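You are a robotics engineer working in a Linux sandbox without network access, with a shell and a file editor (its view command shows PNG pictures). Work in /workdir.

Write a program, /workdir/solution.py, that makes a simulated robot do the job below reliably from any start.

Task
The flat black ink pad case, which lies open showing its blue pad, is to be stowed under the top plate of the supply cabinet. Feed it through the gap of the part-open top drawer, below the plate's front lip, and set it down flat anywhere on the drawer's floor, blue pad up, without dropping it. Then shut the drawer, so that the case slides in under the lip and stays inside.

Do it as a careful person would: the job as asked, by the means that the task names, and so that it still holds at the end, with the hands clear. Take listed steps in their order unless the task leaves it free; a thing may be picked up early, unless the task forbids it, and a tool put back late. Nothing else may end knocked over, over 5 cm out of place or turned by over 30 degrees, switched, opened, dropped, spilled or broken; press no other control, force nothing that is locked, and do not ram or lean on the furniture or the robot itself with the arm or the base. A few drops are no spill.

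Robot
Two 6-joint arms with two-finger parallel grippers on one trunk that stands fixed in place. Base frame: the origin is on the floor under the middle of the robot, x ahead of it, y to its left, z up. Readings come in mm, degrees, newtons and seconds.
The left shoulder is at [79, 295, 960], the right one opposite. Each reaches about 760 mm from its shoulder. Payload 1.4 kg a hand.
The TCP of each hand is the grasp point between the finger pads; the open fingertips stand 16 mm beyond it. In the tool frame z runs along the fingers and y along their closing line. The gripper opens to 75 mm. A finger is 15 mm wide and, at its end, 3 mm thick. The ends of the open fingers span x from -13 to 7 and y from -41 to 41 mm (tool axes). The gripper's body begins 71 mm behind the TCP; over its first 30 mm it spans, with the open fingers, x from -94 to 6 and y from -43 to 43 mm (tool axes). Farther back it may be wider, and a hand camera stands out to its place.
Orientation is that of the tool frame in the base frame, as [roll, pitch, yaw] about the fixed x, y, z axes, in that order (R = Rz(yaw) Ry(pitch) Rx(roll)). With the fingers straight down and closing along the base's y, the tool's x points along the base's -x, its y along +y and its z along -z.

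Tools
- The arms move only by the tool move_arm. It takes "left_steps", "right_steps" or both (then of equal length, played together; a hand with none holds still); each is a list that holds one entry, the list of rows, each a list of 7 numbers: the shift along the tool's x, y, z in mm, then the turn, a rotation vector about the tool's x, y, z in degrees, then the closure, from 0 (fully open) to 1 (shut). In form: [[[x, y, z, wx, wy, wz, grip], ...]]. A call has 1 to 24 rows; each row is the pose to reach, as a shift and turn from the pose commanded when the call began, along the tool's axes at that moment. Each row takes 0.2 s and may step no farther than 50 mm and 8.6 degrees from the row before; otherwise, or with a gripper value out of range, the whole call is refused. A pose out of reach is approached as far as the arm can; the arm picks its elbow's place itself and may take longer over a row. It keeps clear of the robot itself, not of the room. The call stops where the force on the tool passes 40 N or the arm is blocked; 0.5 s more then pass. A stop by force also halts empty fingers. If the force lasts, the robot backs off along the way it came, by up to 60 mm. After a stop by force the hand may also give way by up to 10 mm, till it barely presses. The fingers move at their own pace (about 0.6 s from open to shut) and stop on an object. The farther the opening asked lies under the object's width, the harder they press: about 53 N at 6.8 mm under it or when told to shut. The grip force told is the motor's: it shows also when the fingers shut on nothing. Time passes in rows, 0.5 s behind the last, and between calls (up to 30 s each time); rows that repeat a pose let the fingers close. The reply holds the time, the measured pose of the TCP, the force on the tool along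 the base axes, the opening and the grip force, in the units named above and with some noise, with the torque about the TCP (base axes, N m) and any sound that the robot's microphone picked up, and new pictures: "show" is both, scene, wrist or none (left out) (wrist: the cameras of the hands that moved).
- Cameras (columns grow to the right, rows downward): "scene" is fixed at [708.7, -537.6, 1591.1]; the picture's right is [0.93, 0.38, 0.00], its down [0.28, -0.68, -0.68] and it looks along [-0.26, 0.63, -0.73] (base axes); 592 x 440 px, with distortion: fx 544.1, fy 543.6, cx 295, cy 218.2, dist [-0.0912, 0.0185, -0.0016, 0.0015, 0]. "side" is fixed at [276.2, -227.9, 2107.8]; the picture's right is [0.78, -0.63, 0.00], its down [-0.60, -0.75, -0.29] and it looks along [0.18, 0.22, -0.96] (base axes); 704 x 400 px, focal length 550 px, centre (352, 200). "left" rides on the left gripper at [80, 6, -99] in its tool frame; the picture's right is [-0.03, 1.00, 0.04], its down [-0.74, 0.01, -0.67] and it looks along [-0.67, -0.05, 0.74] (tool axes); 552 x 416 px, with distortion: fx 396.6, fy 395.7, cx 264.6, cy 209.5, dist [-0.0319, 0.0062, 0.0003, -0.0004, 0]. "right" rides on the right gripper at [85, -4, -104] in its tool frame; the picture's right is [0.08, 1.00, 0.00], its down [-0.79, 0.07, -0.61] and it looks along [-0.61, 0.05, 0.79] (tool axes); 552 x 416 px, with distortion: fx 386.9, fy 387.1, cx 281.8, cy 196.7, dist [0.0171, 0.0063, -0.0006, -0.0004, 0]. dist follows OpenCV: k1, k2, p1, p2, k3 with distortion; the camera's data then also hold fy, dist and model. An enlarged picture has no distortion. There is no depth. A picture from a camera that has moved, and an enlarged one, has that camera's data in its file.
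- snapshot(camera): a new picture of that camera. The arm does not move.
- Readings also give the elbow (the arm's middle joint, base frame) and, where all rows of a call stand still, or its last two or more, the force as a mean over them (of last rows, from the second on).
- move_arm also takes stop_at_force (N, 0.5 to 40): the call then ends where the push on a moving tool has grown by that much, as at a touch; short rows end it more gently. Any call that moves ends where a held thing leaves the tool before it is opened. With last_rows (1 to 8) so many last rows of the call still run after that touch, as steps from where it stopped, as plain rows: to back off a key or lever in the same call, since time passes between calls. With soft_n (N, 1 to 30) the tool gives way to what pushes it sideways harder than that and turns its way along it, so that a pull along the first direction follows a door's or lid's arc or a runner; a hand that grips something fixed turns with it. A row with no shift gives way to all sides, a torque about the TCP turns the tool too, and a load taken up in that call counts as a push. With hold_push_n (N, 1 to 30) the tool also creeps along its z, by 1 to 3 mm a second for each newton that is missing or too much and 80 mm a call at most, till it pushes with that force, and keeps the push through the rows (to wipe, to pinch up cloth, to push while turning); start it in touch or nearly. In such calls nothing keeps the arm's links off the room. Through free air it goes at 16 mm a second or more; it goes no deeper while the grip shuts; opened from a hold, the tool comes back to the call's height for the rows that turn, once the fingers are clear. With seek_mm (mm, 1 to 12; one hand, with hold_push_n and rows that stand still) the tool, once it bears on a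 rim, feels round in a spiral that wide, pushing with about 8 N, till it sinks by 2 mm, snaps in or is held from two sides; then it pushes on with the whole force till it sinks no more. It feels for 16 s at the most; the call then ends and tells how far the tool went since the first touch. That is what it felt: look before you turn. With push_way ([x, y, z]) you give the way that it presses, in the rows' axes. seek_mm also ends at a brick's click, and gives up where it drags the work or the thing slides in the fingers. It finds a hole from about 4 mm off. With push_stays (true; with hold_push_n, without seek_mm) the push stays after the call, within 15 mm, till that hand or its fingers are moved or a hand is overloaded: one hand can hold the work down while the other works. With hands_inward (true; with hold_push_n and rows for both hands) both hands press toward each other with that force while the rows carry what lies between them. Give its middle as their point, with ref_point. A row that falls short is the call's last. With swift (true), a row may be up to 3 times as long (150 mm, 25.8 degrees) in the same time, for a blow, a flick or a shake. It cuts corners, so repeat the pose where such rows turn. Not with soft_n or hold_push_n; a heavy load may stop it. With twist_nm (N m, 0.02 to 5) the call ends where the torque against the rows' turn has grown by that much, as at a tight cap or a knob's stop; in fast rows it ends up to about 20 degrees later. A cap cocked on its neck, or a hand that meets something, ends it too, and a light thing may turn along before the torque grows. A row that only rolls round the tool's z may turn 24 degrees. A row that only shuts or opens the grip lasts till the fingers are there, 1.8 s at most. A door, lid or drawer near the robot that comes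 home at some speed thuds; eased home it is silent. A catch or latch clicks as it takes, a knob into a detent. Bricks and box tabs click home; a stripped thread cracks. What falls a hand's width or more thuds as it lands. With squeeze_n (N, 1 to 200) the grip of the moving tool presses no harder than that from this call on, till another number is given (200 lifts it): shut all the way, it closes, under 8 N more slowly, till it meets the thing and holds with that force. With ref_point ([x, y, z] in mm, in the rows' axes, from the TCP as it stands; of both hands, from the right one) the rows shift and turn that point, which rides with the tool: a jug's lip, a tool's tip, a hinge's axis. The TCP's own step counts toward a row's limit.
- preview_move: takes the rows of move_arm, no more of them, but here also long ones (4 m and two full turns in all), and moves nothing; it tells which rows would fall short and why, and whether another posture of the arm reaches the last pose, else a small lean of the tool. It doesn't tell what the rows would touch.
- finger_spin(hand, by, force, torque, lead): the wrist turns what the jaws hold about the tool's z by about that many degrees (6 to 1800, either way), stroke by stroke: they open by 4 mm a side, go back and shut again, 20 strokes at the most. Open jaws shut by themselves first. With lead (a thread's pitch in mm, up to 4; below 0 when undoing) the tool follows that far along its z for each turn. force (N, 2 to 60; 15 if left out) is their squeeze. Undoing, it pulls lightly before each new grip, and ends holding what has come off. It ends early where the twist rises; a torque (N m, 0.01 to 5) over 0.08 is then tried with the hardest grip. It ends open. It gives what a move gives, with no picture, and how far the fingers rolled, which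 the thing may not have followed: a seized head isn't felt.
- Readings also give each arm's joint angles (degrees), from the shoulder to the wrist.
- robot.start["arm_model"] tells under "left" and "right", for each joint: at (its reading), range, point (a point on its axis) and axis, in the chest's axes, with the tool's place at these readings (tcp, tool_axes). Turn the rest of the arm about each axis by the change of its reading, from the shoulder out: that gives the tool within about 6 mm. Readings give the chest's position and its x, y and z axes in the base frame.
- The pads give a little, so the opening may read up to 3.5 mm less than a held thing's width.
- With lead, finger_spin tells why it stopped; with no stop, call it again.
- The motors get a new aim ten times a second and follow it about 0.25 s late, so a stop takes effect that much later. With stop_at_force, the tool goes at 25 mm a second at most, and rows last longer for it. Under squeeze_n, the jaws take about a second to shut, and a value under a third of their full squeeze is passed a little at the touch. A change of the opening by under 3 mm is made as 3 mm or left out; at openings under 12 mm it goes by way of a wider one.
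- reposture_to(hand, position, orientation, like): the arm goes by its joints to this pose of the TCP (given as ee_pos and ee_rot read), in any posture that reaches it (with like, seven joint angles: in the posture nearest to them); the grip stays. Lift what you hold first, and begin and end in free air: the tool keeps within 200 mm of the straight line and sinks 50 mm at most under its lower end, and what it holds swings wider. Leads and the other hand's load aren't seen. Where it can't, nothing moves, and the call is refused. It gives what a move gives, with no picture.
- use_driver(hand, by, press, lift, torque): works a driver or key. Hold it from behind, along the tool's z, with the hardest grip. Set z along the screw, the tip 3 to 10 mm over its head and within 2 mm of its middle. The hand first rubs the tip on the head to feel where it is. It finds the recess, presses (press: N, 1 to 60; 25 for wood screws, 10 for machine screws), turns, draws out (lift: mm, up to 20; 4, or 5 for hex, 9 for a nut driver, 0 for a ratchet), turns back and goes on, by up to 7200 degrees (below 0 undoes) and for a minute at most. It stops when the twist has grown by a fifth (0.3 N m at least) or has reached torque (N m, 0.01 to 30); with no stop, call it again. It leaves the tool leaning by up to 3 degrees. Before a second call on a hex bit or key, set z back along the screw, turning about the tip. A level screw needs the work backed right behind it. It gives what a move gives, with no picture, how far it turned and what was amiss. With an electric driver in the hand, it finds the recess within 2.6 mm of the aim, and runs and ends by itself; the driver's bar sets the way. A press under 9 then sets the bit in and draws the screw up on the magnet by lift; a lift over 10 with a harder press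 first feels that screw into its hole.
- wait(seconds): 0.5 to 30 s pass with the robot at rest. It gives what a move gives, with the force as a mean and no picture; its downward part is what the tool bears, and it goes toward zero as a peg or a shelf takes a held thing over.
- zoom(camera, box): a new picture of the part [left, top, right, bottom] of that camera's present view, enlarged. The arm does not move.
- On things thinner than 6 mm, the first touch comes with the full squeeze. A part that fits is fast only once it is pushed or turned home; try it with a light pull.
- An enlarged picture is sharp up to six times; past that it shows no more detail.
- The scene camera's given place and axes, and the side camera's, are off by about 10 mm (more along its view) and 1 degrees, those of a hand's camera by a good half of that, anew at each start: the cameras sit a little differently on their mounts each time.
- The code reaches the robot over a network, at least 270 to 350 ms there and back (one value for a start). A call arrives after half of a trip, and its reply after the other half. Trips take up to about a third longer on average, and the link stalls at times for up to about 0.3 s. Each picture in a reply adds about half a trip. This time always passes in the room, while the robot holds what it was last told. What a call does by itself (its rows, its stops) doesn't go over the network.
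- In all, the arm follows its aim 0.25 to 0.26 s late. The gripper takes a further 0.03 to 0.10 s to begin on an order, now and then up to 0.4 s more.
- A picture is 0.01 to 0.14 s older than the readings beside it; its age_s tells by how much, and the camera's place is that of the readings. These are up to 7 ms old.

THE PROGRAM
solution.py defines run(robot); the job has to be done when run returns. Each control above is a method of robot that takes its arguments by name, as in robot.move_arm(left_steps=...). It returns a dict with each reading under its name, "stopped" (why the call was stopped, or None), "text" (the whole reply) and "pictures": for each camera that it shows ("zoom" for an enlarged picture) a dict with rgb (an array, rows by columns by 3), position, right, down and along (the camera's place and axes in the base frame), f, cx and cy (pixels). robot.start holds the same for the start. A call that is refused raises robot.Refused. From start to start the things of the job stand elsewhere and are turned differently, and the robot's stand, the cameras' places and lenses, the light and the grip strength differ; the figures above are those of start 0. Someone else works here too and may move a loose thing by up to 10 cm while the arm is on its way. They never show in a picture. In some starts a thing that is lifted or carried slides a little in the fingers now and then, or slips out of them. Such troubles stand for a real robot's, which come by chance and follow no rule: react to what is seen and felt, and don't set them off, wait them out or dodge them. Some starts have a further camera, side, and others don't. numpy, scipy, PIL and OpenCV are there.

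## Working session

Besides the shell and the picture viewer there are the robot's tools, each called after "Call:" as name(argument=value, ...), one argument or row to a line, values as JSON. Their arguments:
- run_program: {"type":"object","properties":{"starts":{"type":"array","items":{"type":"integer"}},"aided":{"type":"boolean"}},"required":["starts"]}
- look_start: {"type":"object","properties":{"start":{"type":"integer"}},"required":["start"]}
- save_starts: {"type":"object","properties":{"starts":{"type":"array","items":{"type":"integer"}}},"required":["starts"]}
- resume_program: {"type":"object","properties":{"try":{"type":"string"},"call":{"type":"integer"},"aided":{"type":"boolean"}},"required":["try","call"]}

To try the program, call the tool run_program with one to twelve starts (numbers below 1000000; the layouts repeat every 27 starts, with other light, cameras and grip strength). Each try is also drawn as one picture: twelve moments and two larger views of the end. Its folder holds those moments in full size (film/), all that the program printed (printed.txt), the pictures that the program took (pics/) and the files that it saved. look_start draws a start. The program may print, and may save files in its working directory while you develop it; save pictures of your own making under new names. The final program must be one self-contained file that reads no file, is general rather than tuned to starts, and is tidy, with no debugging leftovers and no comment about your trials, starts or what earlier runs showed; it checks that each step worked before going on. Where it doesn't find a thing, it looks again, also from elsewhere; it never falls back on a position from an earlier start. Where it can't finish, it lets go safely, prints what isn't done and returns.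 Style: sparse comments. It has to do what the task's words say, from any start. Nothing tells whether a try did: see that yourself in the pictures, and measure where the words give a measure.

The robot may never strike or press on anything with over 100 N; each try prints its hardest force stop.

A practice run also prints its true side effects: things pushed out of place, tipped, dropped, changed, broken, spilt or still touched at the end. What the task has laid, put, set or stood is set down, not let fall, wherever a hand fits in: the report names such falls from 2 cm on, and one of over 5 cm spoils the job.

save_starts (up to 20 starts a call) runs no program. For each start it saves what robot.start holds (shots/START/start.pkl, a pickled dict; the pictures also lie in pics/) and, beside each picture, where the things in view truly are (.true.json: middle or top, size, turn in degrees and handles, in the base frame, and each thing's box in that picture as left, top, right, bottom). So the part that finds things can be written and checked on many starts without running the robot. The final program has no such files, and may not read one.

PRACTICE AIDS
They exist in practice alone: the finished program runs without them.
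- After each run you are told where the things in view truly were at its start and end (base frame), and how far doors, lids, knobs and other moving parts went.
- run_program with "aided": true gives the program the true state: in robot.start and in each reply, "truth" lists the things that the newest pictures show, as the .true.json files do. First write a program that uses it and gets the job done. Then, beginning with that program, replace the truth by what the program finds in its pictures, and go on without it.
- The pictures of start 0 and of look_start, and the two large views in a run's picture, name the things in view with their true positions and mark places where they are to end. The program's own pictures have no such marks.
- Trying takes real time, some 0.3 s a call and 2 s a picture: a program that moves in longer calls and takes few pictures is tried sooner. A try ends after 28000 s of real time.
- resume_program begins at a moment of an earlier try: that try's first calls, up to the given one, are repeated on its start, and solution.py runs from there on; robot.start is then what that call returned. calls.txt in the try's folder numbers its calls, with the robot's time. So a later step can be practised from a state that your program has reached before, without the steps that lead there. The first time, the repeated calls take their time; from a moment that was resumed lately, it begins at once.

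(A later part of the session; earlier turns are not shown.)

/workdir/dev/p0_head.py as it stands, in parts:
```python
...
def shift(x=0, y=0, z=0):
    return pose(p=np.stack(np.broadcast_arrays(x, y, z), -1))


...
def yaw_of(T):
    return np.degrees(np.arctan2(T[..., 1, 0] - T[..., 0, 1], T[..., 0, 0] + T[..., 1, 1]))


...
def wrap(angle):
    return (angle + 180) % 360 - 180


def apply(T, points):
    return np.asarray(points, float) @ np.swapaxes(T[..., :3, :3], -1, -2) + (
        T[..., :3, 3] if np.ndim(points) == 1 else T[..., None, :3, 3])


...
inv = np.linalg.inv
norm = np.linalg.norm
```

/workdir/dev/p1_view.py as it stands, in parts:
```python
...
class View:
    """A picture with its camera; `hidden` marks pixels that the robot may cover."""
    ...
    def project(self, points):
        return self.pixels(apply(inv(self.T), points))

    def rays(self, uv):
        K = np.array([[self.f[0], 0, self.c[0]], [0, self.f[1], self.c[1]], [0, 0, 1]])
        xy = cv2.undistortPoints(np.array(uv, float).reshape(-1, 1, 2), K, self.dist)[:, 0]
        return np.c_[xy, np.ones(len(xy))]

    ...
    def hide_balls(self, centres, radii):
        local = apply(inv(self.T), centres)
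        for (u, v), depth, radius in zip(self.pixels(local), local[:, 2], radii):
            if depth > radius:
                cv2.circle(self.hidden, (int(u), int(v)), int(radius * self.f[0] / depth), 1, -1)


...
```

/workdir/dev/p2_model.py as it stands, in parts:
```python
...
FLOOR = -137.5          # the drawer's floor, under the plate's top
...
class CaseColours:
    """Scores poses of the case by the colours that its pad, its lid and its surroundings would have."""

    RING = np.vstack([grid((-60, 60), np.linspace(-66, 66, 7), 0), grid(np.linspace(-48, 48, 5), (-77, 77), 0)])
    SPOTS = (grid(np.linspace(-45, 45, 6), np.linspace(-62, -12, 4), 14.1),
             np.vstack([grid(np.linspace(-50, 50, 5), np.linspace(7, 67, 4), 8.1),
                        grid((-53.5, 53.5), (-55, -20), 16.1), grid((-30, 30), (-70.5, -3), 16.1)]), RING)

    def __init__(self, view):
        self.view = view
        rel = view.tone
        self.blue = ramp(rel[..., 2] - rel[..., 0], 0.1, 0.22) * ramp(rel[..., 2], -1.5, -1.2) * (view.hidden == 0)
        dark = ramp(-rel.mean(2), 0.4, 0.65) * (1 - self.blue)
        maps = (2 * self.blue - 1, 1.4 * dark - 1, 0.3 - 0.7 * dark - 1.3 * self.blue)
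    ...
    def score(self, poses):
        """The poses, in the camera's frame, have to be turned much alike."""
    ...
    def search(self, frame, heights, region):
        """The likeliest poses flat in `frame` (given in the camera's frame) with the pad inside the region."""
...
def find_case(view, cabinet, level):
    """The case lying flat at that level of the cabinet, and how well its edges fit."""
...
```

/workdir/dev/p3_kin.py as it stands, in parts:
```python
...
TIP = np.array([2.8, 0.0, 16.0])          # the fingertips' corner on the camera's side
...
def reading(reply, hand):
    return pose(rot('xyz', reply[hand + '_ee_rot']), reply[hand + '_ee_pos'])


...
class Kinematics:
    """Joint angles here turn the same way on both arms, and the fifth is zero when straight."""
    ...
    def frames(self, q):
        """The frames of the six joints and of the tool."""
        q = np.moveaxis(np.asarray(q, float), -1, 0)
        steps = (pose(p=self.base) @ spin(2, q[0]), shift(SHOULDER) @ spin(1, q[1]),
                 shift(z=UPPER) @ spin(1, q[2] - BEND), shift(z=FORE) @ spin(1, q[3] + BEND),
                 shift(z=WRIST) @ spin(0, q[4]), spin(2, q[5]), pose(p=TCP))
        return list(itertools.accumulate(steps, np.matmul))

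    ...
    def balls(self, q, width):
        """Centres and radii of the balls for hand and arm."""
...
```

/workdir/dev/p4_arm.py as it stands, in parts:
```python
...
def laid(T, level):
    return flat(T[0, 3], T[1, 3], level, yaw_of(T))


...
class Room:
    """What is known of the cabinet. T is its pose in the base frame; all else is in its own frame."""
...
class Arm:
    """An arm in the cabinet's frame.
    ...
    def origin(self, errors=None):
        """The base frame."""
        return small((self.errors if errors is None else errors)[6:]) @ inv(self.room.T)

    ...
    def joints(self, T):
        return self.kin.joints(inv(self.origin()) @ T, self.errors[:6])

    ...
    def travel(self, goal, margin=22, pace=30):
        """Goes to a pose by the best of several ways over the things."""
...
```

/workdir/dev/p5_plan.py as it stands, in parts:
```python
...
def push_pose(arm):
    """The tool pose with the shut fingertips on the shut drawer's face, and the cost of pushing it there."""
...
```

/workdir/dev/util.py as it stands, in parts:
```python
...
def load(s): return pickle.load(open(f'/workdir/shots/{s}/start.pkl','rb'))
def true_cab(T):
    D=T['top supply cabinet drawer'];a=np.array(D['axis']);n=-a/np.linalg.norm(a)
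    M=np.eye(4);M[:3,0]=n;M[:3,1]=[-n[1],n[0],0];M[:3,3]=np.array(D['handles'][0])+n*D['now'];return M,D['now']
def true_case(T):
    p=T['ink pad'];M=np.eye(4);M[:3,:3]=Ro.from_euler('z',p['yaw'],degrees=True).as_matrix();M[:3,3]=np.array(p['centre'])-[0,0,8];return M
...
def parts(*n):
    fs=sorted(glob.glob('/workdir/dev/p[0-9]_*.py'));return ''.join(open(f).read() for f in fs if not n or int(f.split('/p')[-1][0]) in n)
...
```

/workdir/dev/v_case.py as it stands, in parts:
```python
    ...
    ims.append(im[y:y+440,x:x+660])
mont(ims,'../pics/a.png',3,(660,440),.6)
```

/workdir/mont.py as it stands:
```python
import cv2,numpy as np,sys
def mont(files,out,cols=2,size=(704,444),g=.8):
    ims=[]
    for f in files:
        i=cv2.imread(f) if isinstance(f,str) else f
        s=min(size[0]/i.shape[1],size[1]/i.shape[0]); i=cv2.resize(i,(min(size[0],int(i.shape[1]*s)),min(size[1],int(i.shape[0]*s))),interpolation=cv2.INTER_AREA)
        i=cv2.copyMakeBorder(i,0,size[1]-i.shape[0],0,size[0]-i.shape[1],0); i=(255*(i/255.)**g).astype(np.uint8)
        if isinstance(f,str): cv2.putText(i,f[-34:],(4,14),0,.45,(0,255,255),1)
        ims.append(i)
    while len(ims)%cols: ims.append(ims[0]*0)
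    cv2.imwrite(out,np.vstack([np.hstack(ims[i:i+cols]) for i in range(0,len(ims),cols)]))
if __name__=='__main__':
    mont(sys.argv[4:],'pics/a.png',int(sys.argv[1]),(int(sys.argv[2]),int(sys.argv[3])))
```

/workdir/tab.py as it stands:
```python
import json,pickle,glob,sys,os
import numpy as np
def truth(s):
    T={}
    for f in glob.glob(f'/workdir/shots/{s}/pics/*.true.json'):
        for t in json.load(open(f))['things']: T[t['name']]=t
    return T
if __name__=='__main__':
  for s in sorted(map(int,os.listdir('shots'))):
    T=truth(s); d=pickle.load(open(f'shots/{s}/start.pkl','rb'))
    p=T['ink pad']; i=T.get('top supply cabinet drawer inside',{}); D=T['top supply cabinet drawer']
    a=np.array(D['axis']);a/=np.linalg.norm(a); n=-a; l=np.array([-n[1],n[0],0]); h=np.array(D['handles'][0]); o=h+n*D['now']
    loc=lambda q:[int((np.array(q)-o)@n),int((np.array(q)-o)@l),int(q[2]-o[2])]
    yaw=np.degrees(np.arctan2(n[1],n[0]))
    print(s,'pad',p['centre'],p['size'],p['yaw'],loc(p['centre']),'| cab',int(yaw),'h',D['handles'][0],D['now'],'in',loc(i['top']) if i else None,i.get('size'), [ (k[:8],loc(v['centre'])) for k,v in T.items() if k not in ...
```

```bash
cd /workdir && cat runs/018_start5/log.txt; cat runs/018_start5/printed.txt; cat runs/018_start5/calls.txt | cut -c1-150 | head -50; for s in 1 2 3 4 6; do echo == $s; grep -v -e '^look' -e 'cabinet' -e held -e '  case' runs/018_start$s/log.txt | grep -v '^\[' ; done
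```

```text
scene True 364 195.7
side True 218 195.6
look 0 call 7
   cabinet [134  86] [135  88] [-14.2  -9.6   6.7  -3.    0.4   0.    3.1] 1.8 
look 1 call 9
   case 0.0 [2] [51] [-17, -13, -21]
   cabinet [33 28] [33 28] [-0.8  3.3 -4.3  0.5 -0.3 -0.   0. ] 0.6 
look 2 call 11
   cabinet [96 77] [96 81] [-1.4  1.2  3.2 -0.4 -0.7  0.1 -1.1] 1.3 
look 3 call 13
   cabinet [78 57] [78 66] [-2.3 -1.   1.2 -0.2  0.2 -0.2 -0.4] 0.5 
look 4 call 15
   cabinet [36  0] [36  0] [-0.3  1.4 -2.1  0.2  0.2  0.1  0. ] 0.2 
look 5 call 17
   case 0.85 [43] [71] [65, 72, 71, 37]
   cabinet [91 83] [92 86] [ 1.   5.5 -0.6  0.   0.1  0.2  1.6] 1.5 
push 0.8 [   9.9  138.5 -100.8] [ 0.9 -0.5 -0.2]
!! 18 None left hand out of reach, approached as far as the arm can: row 10 (row 10: the arm would meet the robot's body; short by 10.0 mm and 4.0 degrees) | left joints allow a turn about the tool's z of: [130.0, 0.0]
!! 19 None left hand out of reach, approached as far as the arm can: row 1 (row 1: the arm would meet the robot's body; short by 8.0 mm and 0.0 degrees) | left joints allow a turn about the tool's z of: [140.0, 0.0]
174 [-215.3   13.8  115. ] [2.6 3.  1. ]
!! 20 None left hand out of reach, approached as far as the arm can: row 1 (row 1: the arm would meet the robot's body; short by 8.0 mm and 0.0 degrees) | left joints allow a turn about the tool's z of: [140.0, 0.0]
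99 [-215.3   13.8  115. ] [2.3 1.9 0.6]
!! 21 None left hand out of reach, approached as far as the arm can: row 1 (row 1: the arm would meet the robot's body; short by 9.0 mm and 0.0 degrees) | left joints allow a turn about the tool's z of: [140.0, 0.0]
!! 22 None left hand out of reach, approached as far as the arm can: row 1 (row 1: the arm would meet the robot's body; short by 9.0 mm and 0.0 degrees) | left joints allow a turn about the tool's z of: [140.0, 0.0]
25 [-215.3   13.8  115. ] [2.4 3.2 0.7]
[-214.4   10.   113.7] [-6.6 -3.1 -0.9]
!! 24 None left hand out of reach, approached as far as the arm can: row 3 (row 3: the arm would meet the robot's body; short by 3.0 mm and 0.0 degrees) | left joints allow a turn about the tool's z of: [170.0, 0.0]
[-214.4   10.1  113.4] [-3.8 -2.4  1.5]
[-212.5    9.2  114.2] [-6.2 -4.  -0.4]
[-203.1   11.2  110.6] [-3.  -2.1 -0.5]
[-197.8   11.7  107.6] [-4.7 -3.1 -1.6]
[-192.6   11.   108.7] [-7.9 -5.7 -1.7]
[-187.7   11.3  109.2] [-7.4 -6.1 -1.9]
[-182.6   11.5  108.9] [-3.7 -3.3 -2.2]
[-177.7   11.7  109.1] [-4.  -3.9 -1.9]
[-172.6   11.2  109.4] [-0.5 -1.2 -1. ]
[-167.5   11.8  109.3] [-2.2 -1.4 -1.5]
[-162.4   11.2  108.3] [-3.2 -2.7 -0.4]
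[-158.4   11.   108.4] [-3.2 -4.  -1.9]
[-152.6   10.5  108.5] [-1.8 -1.9  0. ]
look 6 call 38
   cabinet [7 5] [166  75] [ 2.3  1.9 -0.9  0.6 -0.3  0.3 -0.3] 0.2 
opening 0
end time 75.6 calls 39
1 0.2 s snapshot
2 5.2 s snapshot
3 9.4 s snapshot
4 10.0 s snapshot
5 12.3 s move_arm
6 15.4 s move_arm
7 16.4 s move_arm
8 19.5 s move_arm
9 20.6 s move_arm
10 23.7 s move_arm
11 24.7 s move_arm
12 27.4 s move_arm
13 28.5 s move_arm
14 31.9 s move_arm
15 32.9 s move_arm
16 35.9 s move_arm
17 36.9 s move_arm
18 41.6 s move_arm
19 42.6 s move_arm
20 43.6 s move_arm
21 44.7 s move_arm
22 45.7 s move_arm
23 47.4 s move_arm
24 48.8 s move_arm
25 50.5 s move_arm
26 52.1 s move_arm
27 53.8 s move_arm
28 55.4 s move_arm
29 57.0 s move_arm
30 58.8 s move_arm
31 60.5 s move_arm
32 62.1 s move_arm
33 63.7 s move_arm
34 65.4 s move_arm
35 67.0 s move_arm
36 68.7 s move_arm
37 70.3 s move_arm
38 71.4 s move_arm
39 75.6 s move_arm
== 1
scene True 359 211.3
side False 221 212.7
plan left 1.5 [54. 24.  2.] 41 False
plan left 3.5 [54. 24.  2.] 41 False
touch [1.5 2.2 4.1] [ 2.7 -5.5  2.7]
grip 1.9 [1.4 2.3 4.3] [ 2.  -3.7  2.6]
spot [-103.3  -25.  -132.4] 0.26 0.37 5.0
spot [-103.3  -25.  -132.2] 0.27 0.34 5.0
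down [-1.9  5.9  2.7  1.4  0.5 -0.1] [-1.4  3.   3.7]
push 0.5 [  9.9  68.5 -62.8] [ 0.9 -0.5 -0.2]
189 [-205.3    3.    -9.7] [-5.8  2.  -0.2]
107 [-105.4    1.1   -9.6] [-3.6 -1.8 -4.2]
25 [-28.5   1.5  -5.7] [-3.5 -2.7 -4.3]
opening 0.29
end time 139.3 calls 64
== 2
scene True 207 202.3
side True 314 202.4
plan right 1.6 [-54.  24.   2.] 36 False
plan right 0.9 [-54.  24.   2.] 36 False
plan right 1.0 [-54.  24.   2.] 36 False
touch [ 1.2 -5.9  5.8] [6.5 0.5 4.9]
grip 1.9 [ 1.4 -7.6  6.2] [3.7 0.5 3.1]
spot [ -87.8  -75.  -132.8] 0.13 0.34 10.0
spot [ -88.1  -50.  -131.1] 0.05 0.34 5.0
down [ 5.1 -1.7  2.6 -0.4 -0.8  0. ] [-1.5 -0.4  3.1]
push 0.2 [  8.7 -72.  -73.6] [ 1.   0.  -0.2]
178 [-182.9   -1.2   -0.2] [-6.8  2.8  6. ]
102 [-101.6   -0.7    0.6] [-2.5 -0.2  2.4]
25 [-25.9  -0.5   1.2] [-9.5  4.1  4.5]
opening 3.5
end time 141.3 calls 69
== 3
scene True 276 198.8
side True 291 199.3
plan left 0.8 [-54.  24.   2.] 36 False
plan left 0.7 [-54.  24.   2.] 36 False
touch [-2.3 -6.4  3.8] [ 1.3 -3.1  2.5]
grip 2.0 [-1.5 -6.5  3.9] [0.3 0.3 1.4]
spot [ -76.     0.  -132.2] 0.02 0.34 5.0
spot [ -76.3    0.  -131.5] 0.02 0.34 5.0
down [ 2.2 -6.8  3.7 -1.4 -0.2  0. ] [-0.6  5.6  4.5]
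push 0.7 [  9.9  68.5 -62.8] [ 0.9 -0.5 -0.2]
177 [-191.     2.7   -6.8] [-6.9 -0.2 -0.4]
101 [-94.8   7.2  -9.2] [-4.2  2.5 -1. ]
25 [-24.9   2.7  -5.8] [-2.9 -2.7 -3.4]
opening 0.92
end time 139.0 calls 67
== 4
scene True 248 168.8
side True 484 169.6
plan left 1.1 [-54.  24.   2.] 36 False
plan left 1.2 [-54.  24.   2.] 36 False
touch [ 2.3 -4.9  4. ] [ 2.3 -1.5  2.4]
grip 1.9 [ 2.6 -6.5  4.3] [ 3.3 -1.3  3. ]
spot [ -64.5   25.  -132.4] 0.3 0.34 20.0
spot [ -64.7   25.  -131.9] 0.28 0.34 20.0
down [ 3.  -6.4  6.2 -1.6 -0.9 -0.1] [-0.7  2.   2.9]
push 0.4 [  8.3  -1.3 -73.6] [ 0.9 -0.3 -0.2]
147 [-163.1    1.3   -8.8] [-4.1 -3.2 -0.4]
86 [-87.1   1.   -8.8] [-4.5 -0.2 -1.2]
25 [-27.9   1.5  -4.9] [-3.   0.2 -1.3]
opening 5.15
end time 136.9 calls 69
== 6
scene True 295 212.4
side True 283 213.1
plan left 2.9 [54. 24.  2.] 41 False
plan left 3.6 [-54.  24.   2.] 29 True
touch [0.9 1.3 4.5] [ 3.3 -6.3  6.2]
grip 1.8 [1.8 2.  4.2] [ 0.4 -0.9  2.1]
down [ 0.4  1.   0.7  0.3 -0.   0.2] [ 4.1 -6.7  4. ]
plan left 0.7 [54. 24.  2.] 36 False
touch [2.5 3.7 6.2] [ 0.7 -5.7  4.3]
grip 1.8 [2.9 4.9 6.5] [ 2.5 -4.9  3.7]
spot [ -92.5  -50.  -131.7] 0.04 0.76 0.0
spot [ -92.5  -50.  -131.5] 0.04 0.74 0.0
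down [-1.2  5.1  2.9  1.2  0.2 -0.2] [-1.9  6.4  3.3]
push 0.5 [  9.9  -1.5 -62.8] [ 0.9 -0.5 -0.2]
189 [-205.4    2.2   -5.5] [-5.2 -2.8 -1.8]
107 [-106.5    1.5   -6.8] [-4.7 -3.8 -2.3]
25 [-29.5   2.1  -6.6] [-4.   4.1  0.4]
opening 3.74
end time 177.7 calls 89
```

View /workdir/runs/018_start5/film.png

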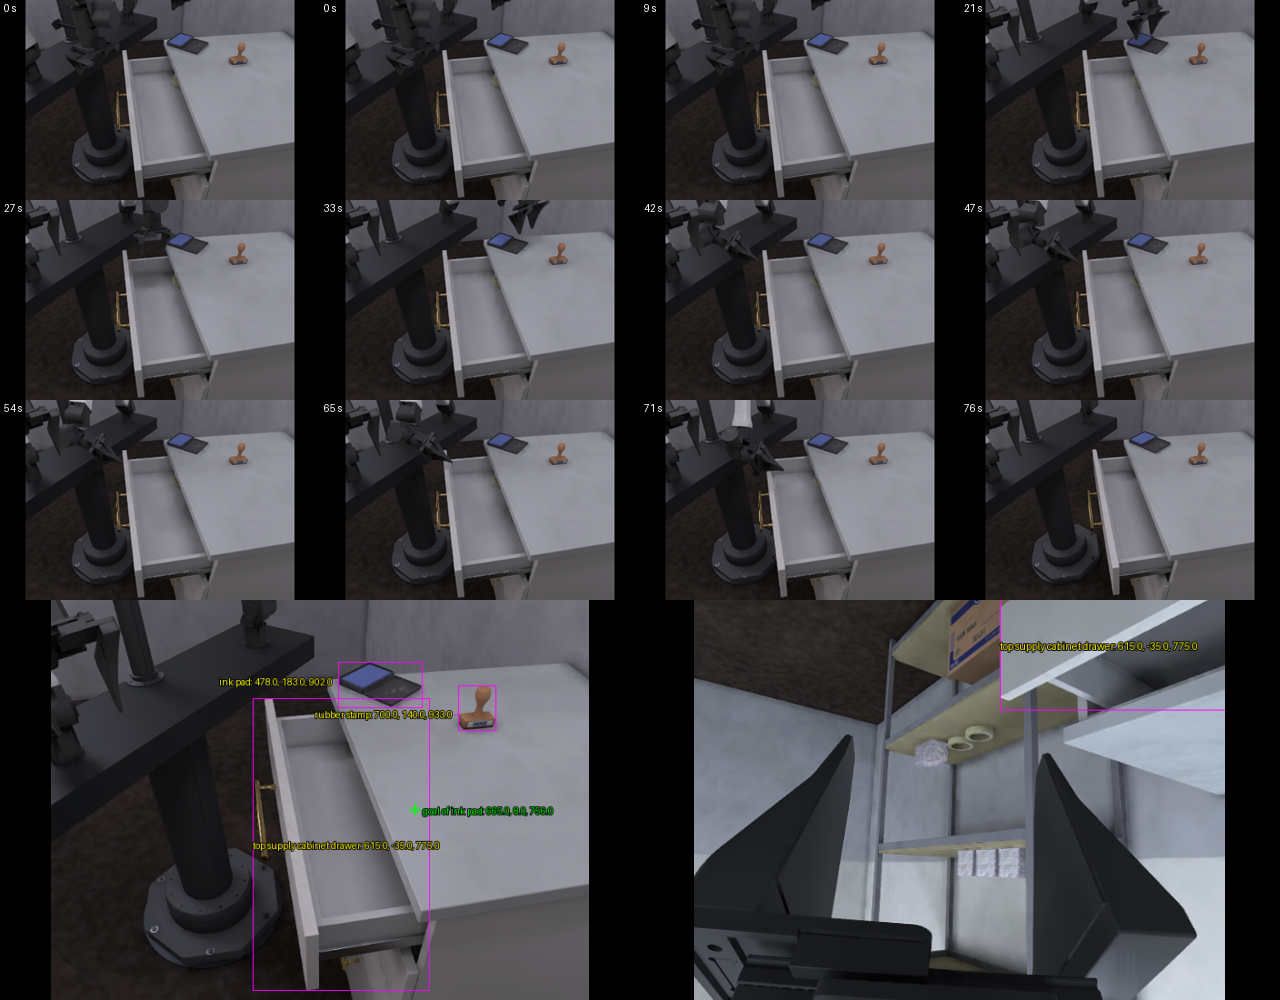

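```bash
cd /workdir && ls runs/018_start5/pics | head -20; python3 mont.py 3 460 346 runs/018_start5/look0[0-5].jpg
```

```text
000_left.json
000_left.png
000_right.json
000_right.png
000_scene.json
000_scene.png
000_side.json
000_side.png
001_scene.json
001_scene.png
002_side.json
002_side.png
003_scene.json
003_scene.png
004_side.json
004_side.png
008_left.json
008_left.png
010_left.json
010_left.png
```

View /workdir/pics/a.png

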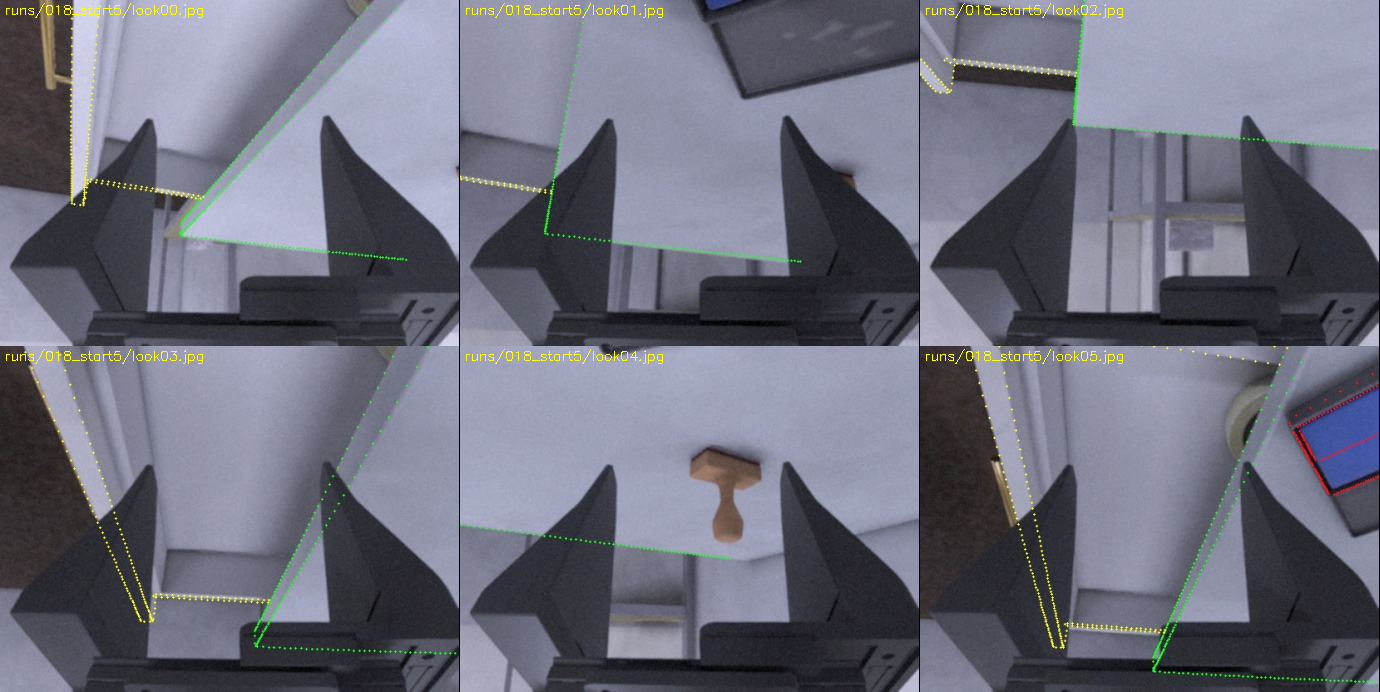

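```bash
cd /workdir/dev && cat t_cab.py && cat > t_case.py <<'E'
import os;os.environ['OMP_NUM_THREADS']=os.environ['OPENBLAS_NUM_THREADS']='1'
from util import *
exec(parts(0,1,2,3,4,5))
import time,multiprocessing as mp
cv2.setNumThreads(1)
R={r[:2]:r for r in pickle.load(open('cab.pkl','rb'))}
def view_of(s,name):
    d=load(s);v=View(d['pictures'][name])
    for h in('left','right'):
        k=Kinematics(d,h);c,r=k.balls(k.joints(reading(d,h))[0],75);v.hide_balls(c,r+16)
    return v
def one(key):
    s,name=key;r=R[key];Tr=truth(s);M,o=true_cab(Tr);M=M@shift(26,0,101.3);K=laid(inv(M)@true_case(Tr),0)
    v=view_of(s,name);c,q=find_case(v,r[8],0);c2,q2=find_case(v,r[8],FLOOR)
    e=(999,999) if c is None else (norm((c-K)[:2,3]),abs(wrap(yaw_of(c)-yaw_of(K))))
    return s,name,round(q,2),round(q2,2),round(e[0]),round(e[1])
if __name__=='__main__':
    O=mp.Pool(2).map(one,sorted(R),4)
    print([o for o in O if o[2]<=0.45 or o[4]>12 or o[5]>10 or o[3]>o[2]])
E
time python3 t_case.py
```

```text
import os;os.environ['OMP_NUM_THREADS']=os.environ['OPENBLAS_NUM_THREADS']='1'
from util import *
exec(parts(0,1,2,3))
import time,multiprocessing as mp
cv2.setNumThreads(1)
def one(a):
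    s,c=a;d=load(s);v=View(d['pictures'][c]);t=time.time()
    for h in('left','right'):
        k=Kinematics(d,h);b,r=k.balls(k.joints(reading(d,h))[0],75);v.hide_balls(b,r+16)
    Tr=truth(s);M,o=true_cab(Tr);M=M@shift(26,0,101.3)
    S=find_cabinet(v,900);T,op,f=S.T,S.opening,S.fit;K,q=find_case(v,T,0);E=inv(M)@T;K0=inv(M)@true_case(Tr)
    ek=np.r_[(K-K0)[:3,3],wrap(yaw_of(K)-yaw_of(K0))] if K is not None else np.full(4,999.)
    return s,c,np.r_[E[:3,3],turn_of(E[:3,:3]),op-o],f.matched,f.seen,ek,q,time.time()-t,T,op,S.sure,round(S.merit)
if __name__=='__main__':
    R=mp.Pool(2).map(one,[(s,c) for s in eval(sys.argv[1]) for c in('scene','side')]);pickle.dump(R,open('cab.pkl','wb'))
    for r in R:
        if abs(r[2][:3]).max()>40 or abs(r[2][3:6]).max()>2.5 or abs(r[2][6])>9 or abs(r[5]).max()>12 or r[6]<.5 or not r[10]:print(*r[:6],round(r[6],2),*r[10:])
    print('time',np.mean([r[7] for r in R]),np.median(abs(np.array([r[2] for r in R])),0),np.median(np.array([r[5] for r in R]),0),np.percentile([r[3].sum()/r[4].sum()*100 for r in R],[0,5,50]),np.percentile([r[3].sum() for r in R],[0,5,50]))
[(0, 'side', np.float64(0.65), np.float64(0.29), 74, 179), (3, 'scene', np.float64(0.55), np.float64(0.11), 71, 180), (3, 'side', 0, np.float64(0.0), 999, 999), (4, 'side', np.float64(0.69), np.float64(0.22), 70, 180), (5, 'scene', np.float64(0.39), np.float64(0.0), 14, 19), (5, 'side', 0, np.float64(0.0), 999, 999), (7, 'scene', np.float64(0.83), np.float64(0.45), 69, 180), (7, 'side', np.float64(0.59), np.float64(0.32), 71, 180), (8, 'side', np.float64(0.67), np.float64(0.36), 72, 180), (9, 'scene', np.float64(0.79), np.float64(0.13), 70, 180), (10, 'scene', np.float64(0.21), np.float64(0.08), 14, 19), (10, 'side', np.float64(0.33), np.float64(0.13), 19, 26), (13, 'scene',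 np.float64(0.2), np.float64(0.25), 72, 148), (14, 'scene', np.float64(0.73), np.float64(0.0), 72, 179), (14, 'side', np.float64(0.42), np.float64(0.28), 24, 51), (15, 'side', np.float64(0.54), np.float64(0.44), 74, 180), (16, 'side', np.float64(0.85), np.float64(0.35), 72, 180), (17, 'side', np.float64(0.67), np.float64(0.34), 71, 180), (20, 'scene', np.float64(0.12), np.float64(0.1), 38, 47), (22, 'side', np.float64(0.76), np.float64(0.0), 73, 180), (24, 'scene', np.float64(0.82), np.float64(0.47), 72, 180), (25, 'scene', np.float64(0.0), np.float64(0.0), 59, 124), (27, 'scene', np.float64(0.81), np.float64(0.45), 75, 180), (28, 'scene', np.float64(0.08), np.float64(0.17), 41, 47), (28, 'side', np.float64(0.06), np.float64(0.22), 57, 64), (30, 'scene', 0, 0, 999, 999), (30, 'side', np.float64(0.0), np.float64(0.0), 66, 156), (31, 'scene', np.float64(0.82), np.float64(0.12), 72, 180), (31, 'side', np.float64(0.64), np.float64(0.19), 69, 177), (32, 'scene', 0, np.float64(0.0), 999, 999), (32, 'side', 0, np.float64(0.0), 999, 999), (34, 'scene', np.float64(0.81), np.float64(0.1), 72, 180), (34, 'side', np.float64(0.22), np.float64(0.33), 66, 145), (36, 'scene', np.float64(0.27), np.float64(0.21), 72, 160), (36, 'side', np.float64(0.56), np.float64(0.25), 72, 179), (37, 'scene', np.float64(0.22), np.float64(0.35), 28, 34), (37, 'side', np.float64(0.3), 0, 19, 1), (39, 'side', np.float64(0.23), np.float64(0.19), 45, 51), (40, 'side', np.float64(0.51), np.float64(0.39), 18, 15), (42, 'side', np.float64(0.77), np.float64(0.47), 71, 180), (43, 'scene', np.float64(0.79), np.float64(0.26), 70, 178), (43, 'side', np.float64(0.0), np.float64(0.0), 112, 178), (45, 'side', np.float64(0.38), np.float64(0.3), 28, 34), (47, 'scene', np.float64(0.14), np.float64(0.2), 42, 53), (47, 'side',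 np.float64(0.2), np.float64(0.07), 64, 93), (48, 'scene', np.float64(0.82), np.float64(0.07), 71, 179), (49, 'side', np.float64(0.81), np.float64(0.45), 74, 180), (50, 'scene', np.float64(0.71), np.float64(0.21), 73, 180), (51, 'scene', np.float64(0.81), np.float64(0.1), 71, 180), (51, 'side', np.float64(0.72), np.float64(0.38), 70, 180), (52, 'scene', np.float64(0.83), np.float64(0.1), 74, 179), (54, 'scene', np.float64(0.6), np.float64(0.64), 73, 180), (55, 'scene', np.float64(0.16), np.float64(0.27), 22, 29), (58, 'scene', np.float64(0.75), np.float64(0.13), 72, 179), (58, 'side', np.float64(0.41), np.float64(0.34), 62, 171), (60, 'scene', np.float64(0.15), np.float64(0.0), 40, 48), (60, 'side', np.float64(0.76), np.float64(0.35), 74, 180), (61, 'scene', np.float64(0.78), np.float64(0.07), 71, 180), (61, 'side', np.float64(0.74), np.float64(0.12), 68, 179), (62, 'scene', np.float64(0.6), np.float64(0.37), 72, 179), (67, 'scene', np.float64(0.85), np.float64(0.59), 75, 179), (67, 'side', np.float64(0.18), np.float64(0.22), 55, 117), (71, 'side', np.float64(0.71), np.float64(0.08), 73, 180), (72, 'scene', np.float64(0.14), np.float64(0.13), 42, 49), (72, 'side', np.float64(0.57), np.float64(0.13), 16, 20), (74, 'side', np.float64(0.5), np.float64(0.18), 21, 17), (77, 'side', np.float64(0.83), np.float64(0.24), 75, 180), (78, 'scene', np.float64(0.16), np.float64(0.19), 54, 130), (78, 'side', np.float64(0.6), np.float64(0.21), 73, 180), (79, 'scene', np.float64(0.72), np.float64(0.12), 72, 175), (79, 'side', np.float64(0.63), np.float64(0.0), 75, 178), (80, 'side', np.float64(0.24), np.float64(0.09), 19, 24), (81, 'scene', np.float64(0.42), np.float64(0.07), 19, 20), (81, 'side', np.float64(0.82), np.float64(0.49), 73, 179), (82, 'scene', np.float64(0.1), 0, 41, 48), (84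, 'side', np.float64(0.69), np.float64(0.2), 68, 180), (87, 'side', np.float64(0.78), np.float64(0.13), 75, 180), (88, 'scene', np.float64(0.78), np.float64(0.07), 71, 180), (91, 'side', np.float64(0.03), np.float64(0.05), 50, 39), (92, 'side', np.float64(0.68), np.float64(0.0), 71, 180), (93, 'side', np.float64(0.79), np.float64(0.06), 73, 179), (94, 'side', np.float64(0.82), np.float64(0.4), 72, 180), (95, 'side', np.float64(0.56), np.float64(0.34), 75, 180), (96, 'side', np.float64(0.46), np.float64(0.33), 23, 31), (97, 'scene', np.float64(0.24), np.float64(0.35), 70, 153), (99, 'side', np.float64(0.68), np.float64(0.0), 75, 180)]
real	0m16.867s
user	0m30.510s
sys	0m2.410s
```

```bash
cd /workdir/dev && python3 - <<'E'
from t_case import *
print([(k,r[5].round(),round(r[6],2)) for k,r in R.items() if abs(r[5]).max()>12 or r[6]<.45])
ims=[]
for s,name in[(5,'scene'),(10,'scene'),(13,'scene'),(7,'scene'),(16,'side'),(28,'scene')]:
    r=R[s,name];Tr=truth(s);M,o=true_cab(Tr);M=M@shift(26,0,101.3);K=laid(inv(M)@true_case(Tr),0)
    v=view_of(s,name);C=CaseColours(v);fr=inv(v.T)@r[8]
    g=C.search(fr,[0],((-40,-350),(600,350)))
    print(s,name,'true',C.score((fr@K)[None]),[(round(C.score(G[None])[0],2),round(wrap(yaw_of(inv(fr)@G)-yaw_of(K)))) for G in g])
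    u,w=v.project(apply(r[8],K[:3,3])).astype(int);sl=np.s_[max(0,w-45):max(0,w-45)+90,u-45:u+45]
    ims.append(np.vstack([v.rgb[sl][...,::-1]]+[np.repeat(np.clip(m[sl]*127+127,0,255).astype(np.uint8)[...,None],3,2) for m in C.maps[:2]]))
cv2.imwrite('../pics/a.png',cv2.resize(np.hstack(ims),None,fx=2.3,fy=2.3))
E
```

```text
[((3, 'side'), array([999., 999., 999., 999.]), 0), ((5, 'side'), array([999., 999., 999., 999.]), 0), ((30, 'scene'), array([999., 999., 999., 999.]), 0), ((32, 'scene'), array([999., 999., 999., 999.]), 0), ((32, 'side'), array([999., 999., 999., 999.]), 0), ((43, 'side'), array([-61., -35.,  -1.,  30.]), np.float64(0.0))]
5 scene true [0.7] [(np.float64(0.9), -16), (np.float64(0.51), 128), (np.float64(0.39), -130)]
10 scene true [0.5] [(np.float64(0.87), -20), (np.float64(0.69), 178), (np.float64(0.58), -92), (np.float64(0.48), 88)]
13 scene true [0.7] [(np.float64(0.94), -150), (np.float64(0.86), 30), (np.float64(0.83), -30), (np.float64(0.82), 120)]
7 scene true [0.3] [(np.float64(0.93), -177), (np.float64(0.79), -129), (np.float64(0.69), -87), (np.float64(0.69), -3)]
16 side true [0.5] [(np.float64(0.85), 180), (np.float64(0.83), 0), (np.float64(0.74), -90), (np.float64(0.64), 96)]
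28 scene true [0.6] [(np.float64(0.94), -47), (np.float64(0.87), 1), (np.float64(0.6), -179), (np.float64(0.56), 85)]
```

View /workdir/pics/a.png

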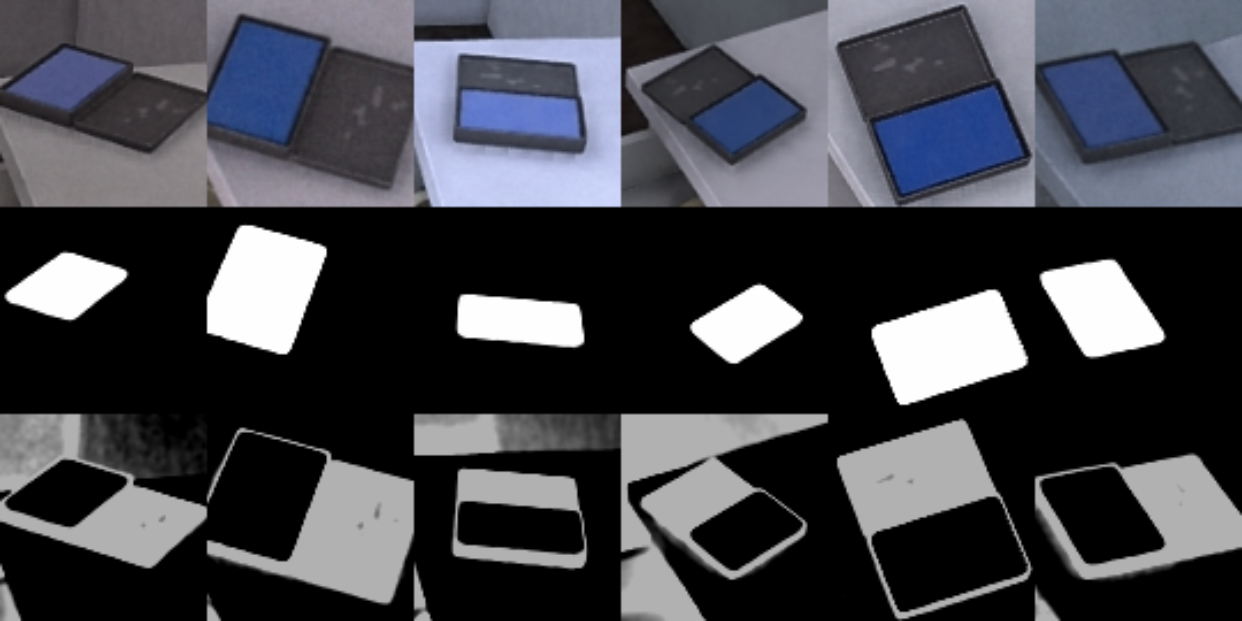

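```bash
cd /workdir/dev && sed -i 's/np.linspace(7, 67, 4), 8.1)/np.linspace(7, 67, 4), 8.6)/' p2_model.py && sed -i 's/round(q,2),round(q2,2)/round(float(q),2),round(float(q2),2)/' t_case.py && python3 t_case.py; grep -h '^!!' ../runs/018_start[12346]/log.txt | cut -c1-250; for s in 1 2 3 4 6; do echo == $s; grep '^\[' ../runs/018_start$s/log.txt | tr '\n' ';' | tr -s ' '; done
```

```text
[(3, 'side', 0.0, 0.0, 999, 999), (5, 'side', 0.0, 0.0, 999, 999), (30, 'scene', 0.0, 0.0, 999, 999), (32, 'scene', 0.0, 0.0, 999, 999), (32, 'side', 0.0, 0.0, 999, 999), (43, 'side', 0.0, 0.0, 67, 29), (91, 'side', 0.41, 0.38, 3, 6)]
== 1
[-24. 1.7 -5.5] [-4.4 -3. -4.2];[-20.7 1.7 -5.4] [-4.3 -4.4 -4.6];[-15.6 1.8 -4.6] [-4.2 -0.8 -2. ];[ 2.9 7.4 -0.7] [-0.7 0. -2.6];[ 3.6 7.7 -0.4] [-2.1 0.6 -2.8];[ 4. 7.8 -0.4] [-3.3 0.3 -2.4];[ 4.5 7.7 -0.7] [-6.4 3.4 -1.5];[ 4.9 6.8 -1. ] [-8.3 4.5 -0.3];[ 5.4 5.5 -0.8] [-9.6 5.2 0.4];[ 6.3 3.5 -1.4] [-10. 6. 0.5];[ 7.1 1.9 -1.7] [-11.9 8. 0.8];[ 7.4 0.3 -2.4] [-12.5 5.9 1.3];[ 7.9 -1.3 -2.4] [-14.6 8.7 3.2];[ 8.8 -3.3 -3. ] [-15.6 7.9 2.9];== 2
[-22.3 -0.6 1.3] [-7.6 2.5 2.6];[-14.3 0.6 0.5] [-5.1 2.3 3.6];[-7.7 1.5 3.7] [-6.5 3. 4.2];[-2.8 1.3 4.1] [-5. 1.3 2.5];[0.1 1.5 4.4] [-6.7 2. 2.4];[0.5 1.4 4.2] [-13.8 4.2 6.1];[0.8 1.4 3.8] [-21.4 6.9 8.1];[1.1 1.2 3.6] [-28.3 9.2 11.2];== 3
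[-21.8 2.5 -5.9] [-4. 1.9 -3.2];[-8.6 2.4 -4.7] [-1.6 -2.9 -2.7];[-1.8 0.2 2.7] [ 0.1 -1.4 -1.8];[ 0.2 -0.1 2.5] [-1.8 -1.6 -2.1];[ 0.8 -0.7 2.3] [-2.8 -1.5 -2.2];[ 1.5 -0.9 2.1] [-5.7 0.3 -1. ];[ 1.9 -1.2 2. ] [-5.9 -1.1 -0.5];[ 2.5 -1.5 1.7] [-7.7 -0.5 0. ];[ 3. -1.6 1.5] [-10.1 0.7 -0.6];[ 4. -1.9 1. ] [-10.9 1.7 -1. ];[ 5. -2.6 0.8] [-12.9 4.1 1.2];[ 5.2 -3.3 0.6] [-13.4 4.7 0.6];[ 6.2 -4.1 -0. ] [-15. 5.3 2. ];[ 6.7 -4.7 -0.4] [-18.2 5.2 1. ];== 4
[-25.9 1.8 -4.8] [-5.8 6.1 1.6];[-19.8 1.9 -3.8] [-6.9 6.6 0.7];[-0.2 7.4 1.2] [-2.5 5.7 0.9];[1.6 8.3 1.7] [-5. 7.1 1. ];[2.1 8.1 1.6] [-6.8 8.8 2.6];[2.6 7.8 1.7] [-7.7 6.4 2.2];[3.1 7. 1.3] [-9.8 11. 3.4];[3.2 6.4 1.1] [-12. 11.3 3.8];[3.9 5.8 0.7] [-14.6 13.1 3.7];[4.2 3.7 0.5] [-14.7 12.6 4.6];[4.7 3.6 0.3] [-15.1 9.6 4.3];[ 5. 2. -0.3] [-18. 12.7 4.1];[ 5.3 1.2 -0.9] [-20.2 18.4 6.3];[ 5.6 -0.5 -1. ] [-20.7 15.3 6.1];== 6
[-25.7 2.3 -6.1] [-4.2 3.8 0. ];[-21.4 2.3 -6.4] [-4.8 4.7 1. ];[-6.8 5.1 -3.2] [-2.4 6.4 1.6];[ 0.3 8.3 -1.1] [-4. 5.7 1.2];[ 0.7 8.4 -1. ] [-4.1 5.4 1.3];[ 1.4 8.2 -1.2] [-7.1 8. 2.1];[ 1.7 7.9 -1.3] [-8.4 8.7 3. ];[ 2.2 7.4 -1.7] [-10. 11.2 3.4];[ 2.5 6. -2.1] [-11.3 9.8 3.1];[ 3.1 4.5 -2.4] [-13.6 11.4 4.8];[ 3.3 2.7 -2.7] [-13.2 11.8 5. ];[ 4.3 0.6 -3.1] [-14.2 5.7 2.2];[ 4.4 -0.9 -3.4] [-14.8 12.4 3.5];[ 5. -2.3 -3.9] [-16.6 10.8 4.5];
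```

```bash
cd /workdir/dev && python3 - <<'E'
from util import *
exec(parts(0,1,2,3,4,5))
class Rb: pass
rb=Rb();rb.start=d=pickle.load(open('../runs/018_start5/start.pkl','rb'))
st=pickle.load(open('../runs/018_start5/look05.pkl','rb'))
room=Room(st['T'],st['opening']);room.clutter=st['clutter'];arm=Arm(rb,'left',room);arm.q,arm.errors,arm.cover=st['q'],st['errors'],st['cover'];arm.kin.camera=st['camera']
print(arm.kin.base,arm.kin.low,arm.kin.high,room.T)
home,c=push_pose(arm);print(c,apply(home,TIP))
arm.follow=lambda p,pace:[print(apply(inv(arm.origin())@T,[0,0,0]),arm.joints(T)[0],[F[:3,3].round() for F in arm.kin.frames(arm.joints(T)[0])[2:5]]) for T in p[::2]]
arm.travel(shift(-room.opening-30)@home)
E
python3 -c "
import cv2,numpy as np
a=cv2.imread('/workdir/runs/018_start5/pics/000_scene.png');b=cv2.imread('/workdir/runs/018_start5/pics/000_side.png')
g=lambda x:np.clip((x/255.)**.55*300,0,255).astype(np.uint8)
cv2.imwrite('/workdir/pics/a.png',np.hstack([g(a),cv2.copyMakeBorder(g(b),0,40,0,0,0)]))"
```

```text
[ 60.1 300.2 959.8] [-173.  -88.    2.  -88.  -88. -118.] [148. 118. 175.  88.  88. 118.] [[  0.8  -0.6   0.  583.2]
 [  0.6   0.8   0.  -82.9]
 [  0.    0.    1.  898.3]
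 [  0.    0.    0.    1. ]]
0.8236091678391295 [  9.9  68.5 -62.8]
[338.4  71.5 969.2] [-40.3  20.3  81.1  66.3  -0.6  -0.5] [array([ 145.,  228., 1207.]), array([ 337.,   65., 1218.]), array([ 349.,   55., 1146.])]
[338.8  49.  963. ] [-44.9  19.5  83.8  60.1  -6.4  -5.9] [array([ 137.,  224., 1209.]), array([ 315.,   46., 1211.]), array([ 330.,   31., 1140.])]
[339.2  26.4 956.8] [-49.4  19.7  85.7  54.7 -12.9 -10.8] [array([ 131.,  218., 1208.]), array([ 295.,   26., 1202.]), array([ 311.,    7., 1132.])]
[339.6   3.9 950.6] [-53.8  20.9  86.5  50.1 -19.9 -15.2] [array([ 127.,  208., 1206.]), array([ 276.,    5., 1190.]), array([ 293.,  -18., 1122.])]
[340.  -18.7 944.4] [-58.   23.2  86.4  46.2 -27.2 -19.3] [array([ 126.,  195., 1202.]), array([ 259.,  -18., 1177.]), array([ 275.,  -44., 1110.])]
[340.4 -41.2 938.2] [-61.9  26.4  85.   43.2 -34.7 -22.9] [array([ 125.,  179., 1196.]), array([ 243.,  -42., 1162.]), array([ 258.,  -69., 1096.])]
[340.8 -63.7 932. ] [-65.4  30.7  82.4  41.  -42.3 -26.3] [array([ 125.,  160., 1187.]), array([ 228.,  -67., 1146.]), array([ 242.,  -96., 1079.])]
[341.2 -86.3 925.8] [-68.4  35.8  78.4  39.9 -49.8 -29.3] [array([ 124.,  138., 1174.]), array([ 215.,  -93., 1128.]), array([ 227., -123., 1062.])]
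[ 341.6 -108.8  919.6] [-71.1  41.9  72.7  39.9 -57.3 -32.3] [array([ 124.,  115., 1156.]), array([ 204., -120., 1109.]), array([ 214., -150., 1042.])]
[ 342.  -131.4  913.4] [-73.3  49.   64.9  41.5 -64.6 -35.2] [array([ 123.,   90., 1133.]), array([ 194., -148., 1089.]), array([ 203., -177., 1021.])]
[ 342.4 -153.9  907.2] [-75.2  57.8  53.5  45.6 -71.9 -38.4] [array([ 122.,   65., 1100.]), array([ 186., -177., 1067.]), array([ 194., -205.,  999.])]
[ 342.8 -176.5  901. ] [-76.7  70.9  32.9  56.  -79.  -42.7] [array([ 122.,   38., 1046.]), array([ 180., -208., 1046.]), array([ 186., -232.,  976.])]
[ 342.8 -176.6  878.5] [-76.7  71.7  36.5  51.7 -79.  -42.7] [array([ 122.,   37., 1043.]), array([ 180., -208., 1023.]), array([ 186., -233.,  954.])]
[ 342.8 -176.7  856. ] [-76.7  73.2  38.6  48.1 -79.  -42.8] [array([ 123.,   35., 1036.]), array([ 180., -208., 1001.]), array([ 186., -233.,  931.])]
[ 342.8 -176.8  833.6] [-76.7  75.3  39.5  45.1 -79.  -42.8] [array([ 123.,   32., 1027.]), array([ 180., -209.,  978.]), array([ 186., -233.,  909.])]
```

View /workdir/pics/a.png

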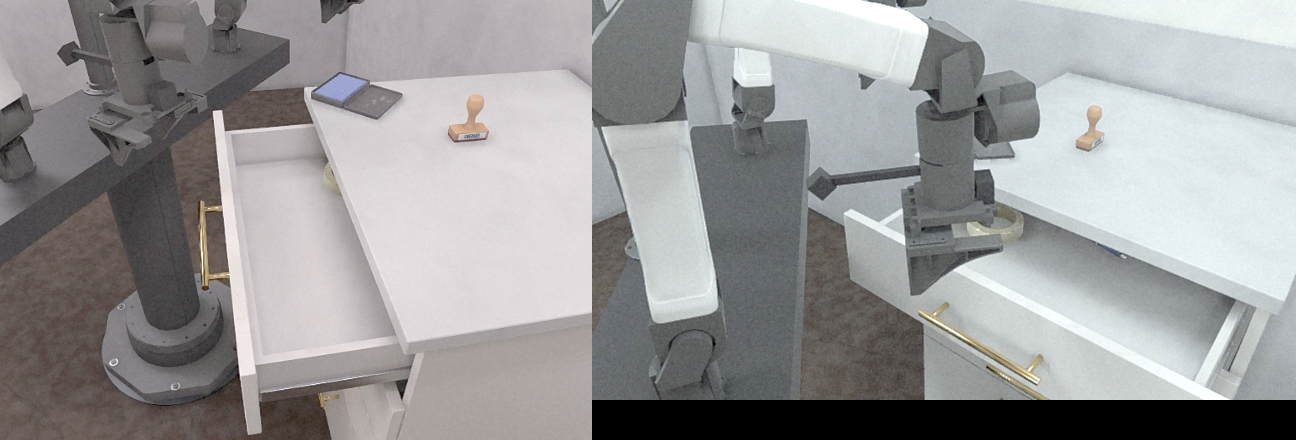

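```bash
cd /workdir/dev && python3 - <<'E'
from util import *
exec(parts(0,1,2,3,4,5))
d=pickle.load(open('../runs/018_start5/start.pkl','rb'))
A,B=View(d['pictures']['scene']),View(d['pictures']['side'])
def tri(a,b):
    r=[v.rays([u])[0]@v.T[:3,:3].T for v,u in((A,a),(B,b))];t=np.linalg.lstsq(np.c_[r[0],-r[1]],B.T[:3,3]-A.T[:3,3],rcond=None)[0]
    return A.T[:3,3]+t[0]*r[0],B.T[:3,3]+t[1]*r[1]
print(tri((289,39),(214,121)),tri((289,64),(216,143)),tri((98,90),(46,247)),tri((228,48),(160,148)))
def onz(v,u,z):
    r=v.rays([u])[0]@v.T[:3,:3].T;return v.T[:3,3]+r*(z-v.T[2,3])/r[2]
print(onz(B,(101,126),893),onz(B,(200,395),893),onz(A,(82,88),893),onz(A,(112,88),893))
for s in(1,7,20,39):print(load(s)['arm_model']['left']['point'][0],load(s)['chest position'])
E
```

```text
(array([140.3, 499.7, 831.2]), array([140.4, 499.2, 830. ])) (array([137.8, 502.4, 757.9]), array([136.9, 507.5, 768.8])) (array([-109. ,   41.6,  816.6]), array([-110. ,   47.5,  825.9])) (array([ 32.9, 365.9, 831. ]), array([ 32.7, 367.1, 833.5]))
[-72.8 366.6 893. ] [ 162.3 -346.7  893. ] [-10.4 -67.3 893. ] [ 44.  -36.9 893. ]
[60.0, 300.0, -40.9] [0.0, 0.1, 960.0]
[60.0, 300.0, -40.9] [-0.1, 0.1, 960.1]
[60.0, 300.0, -40.9] [0.0, 0.1, 960.0]
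[60.0, 300.0, -40.9] [0.1, -0.1, 960.0]
```

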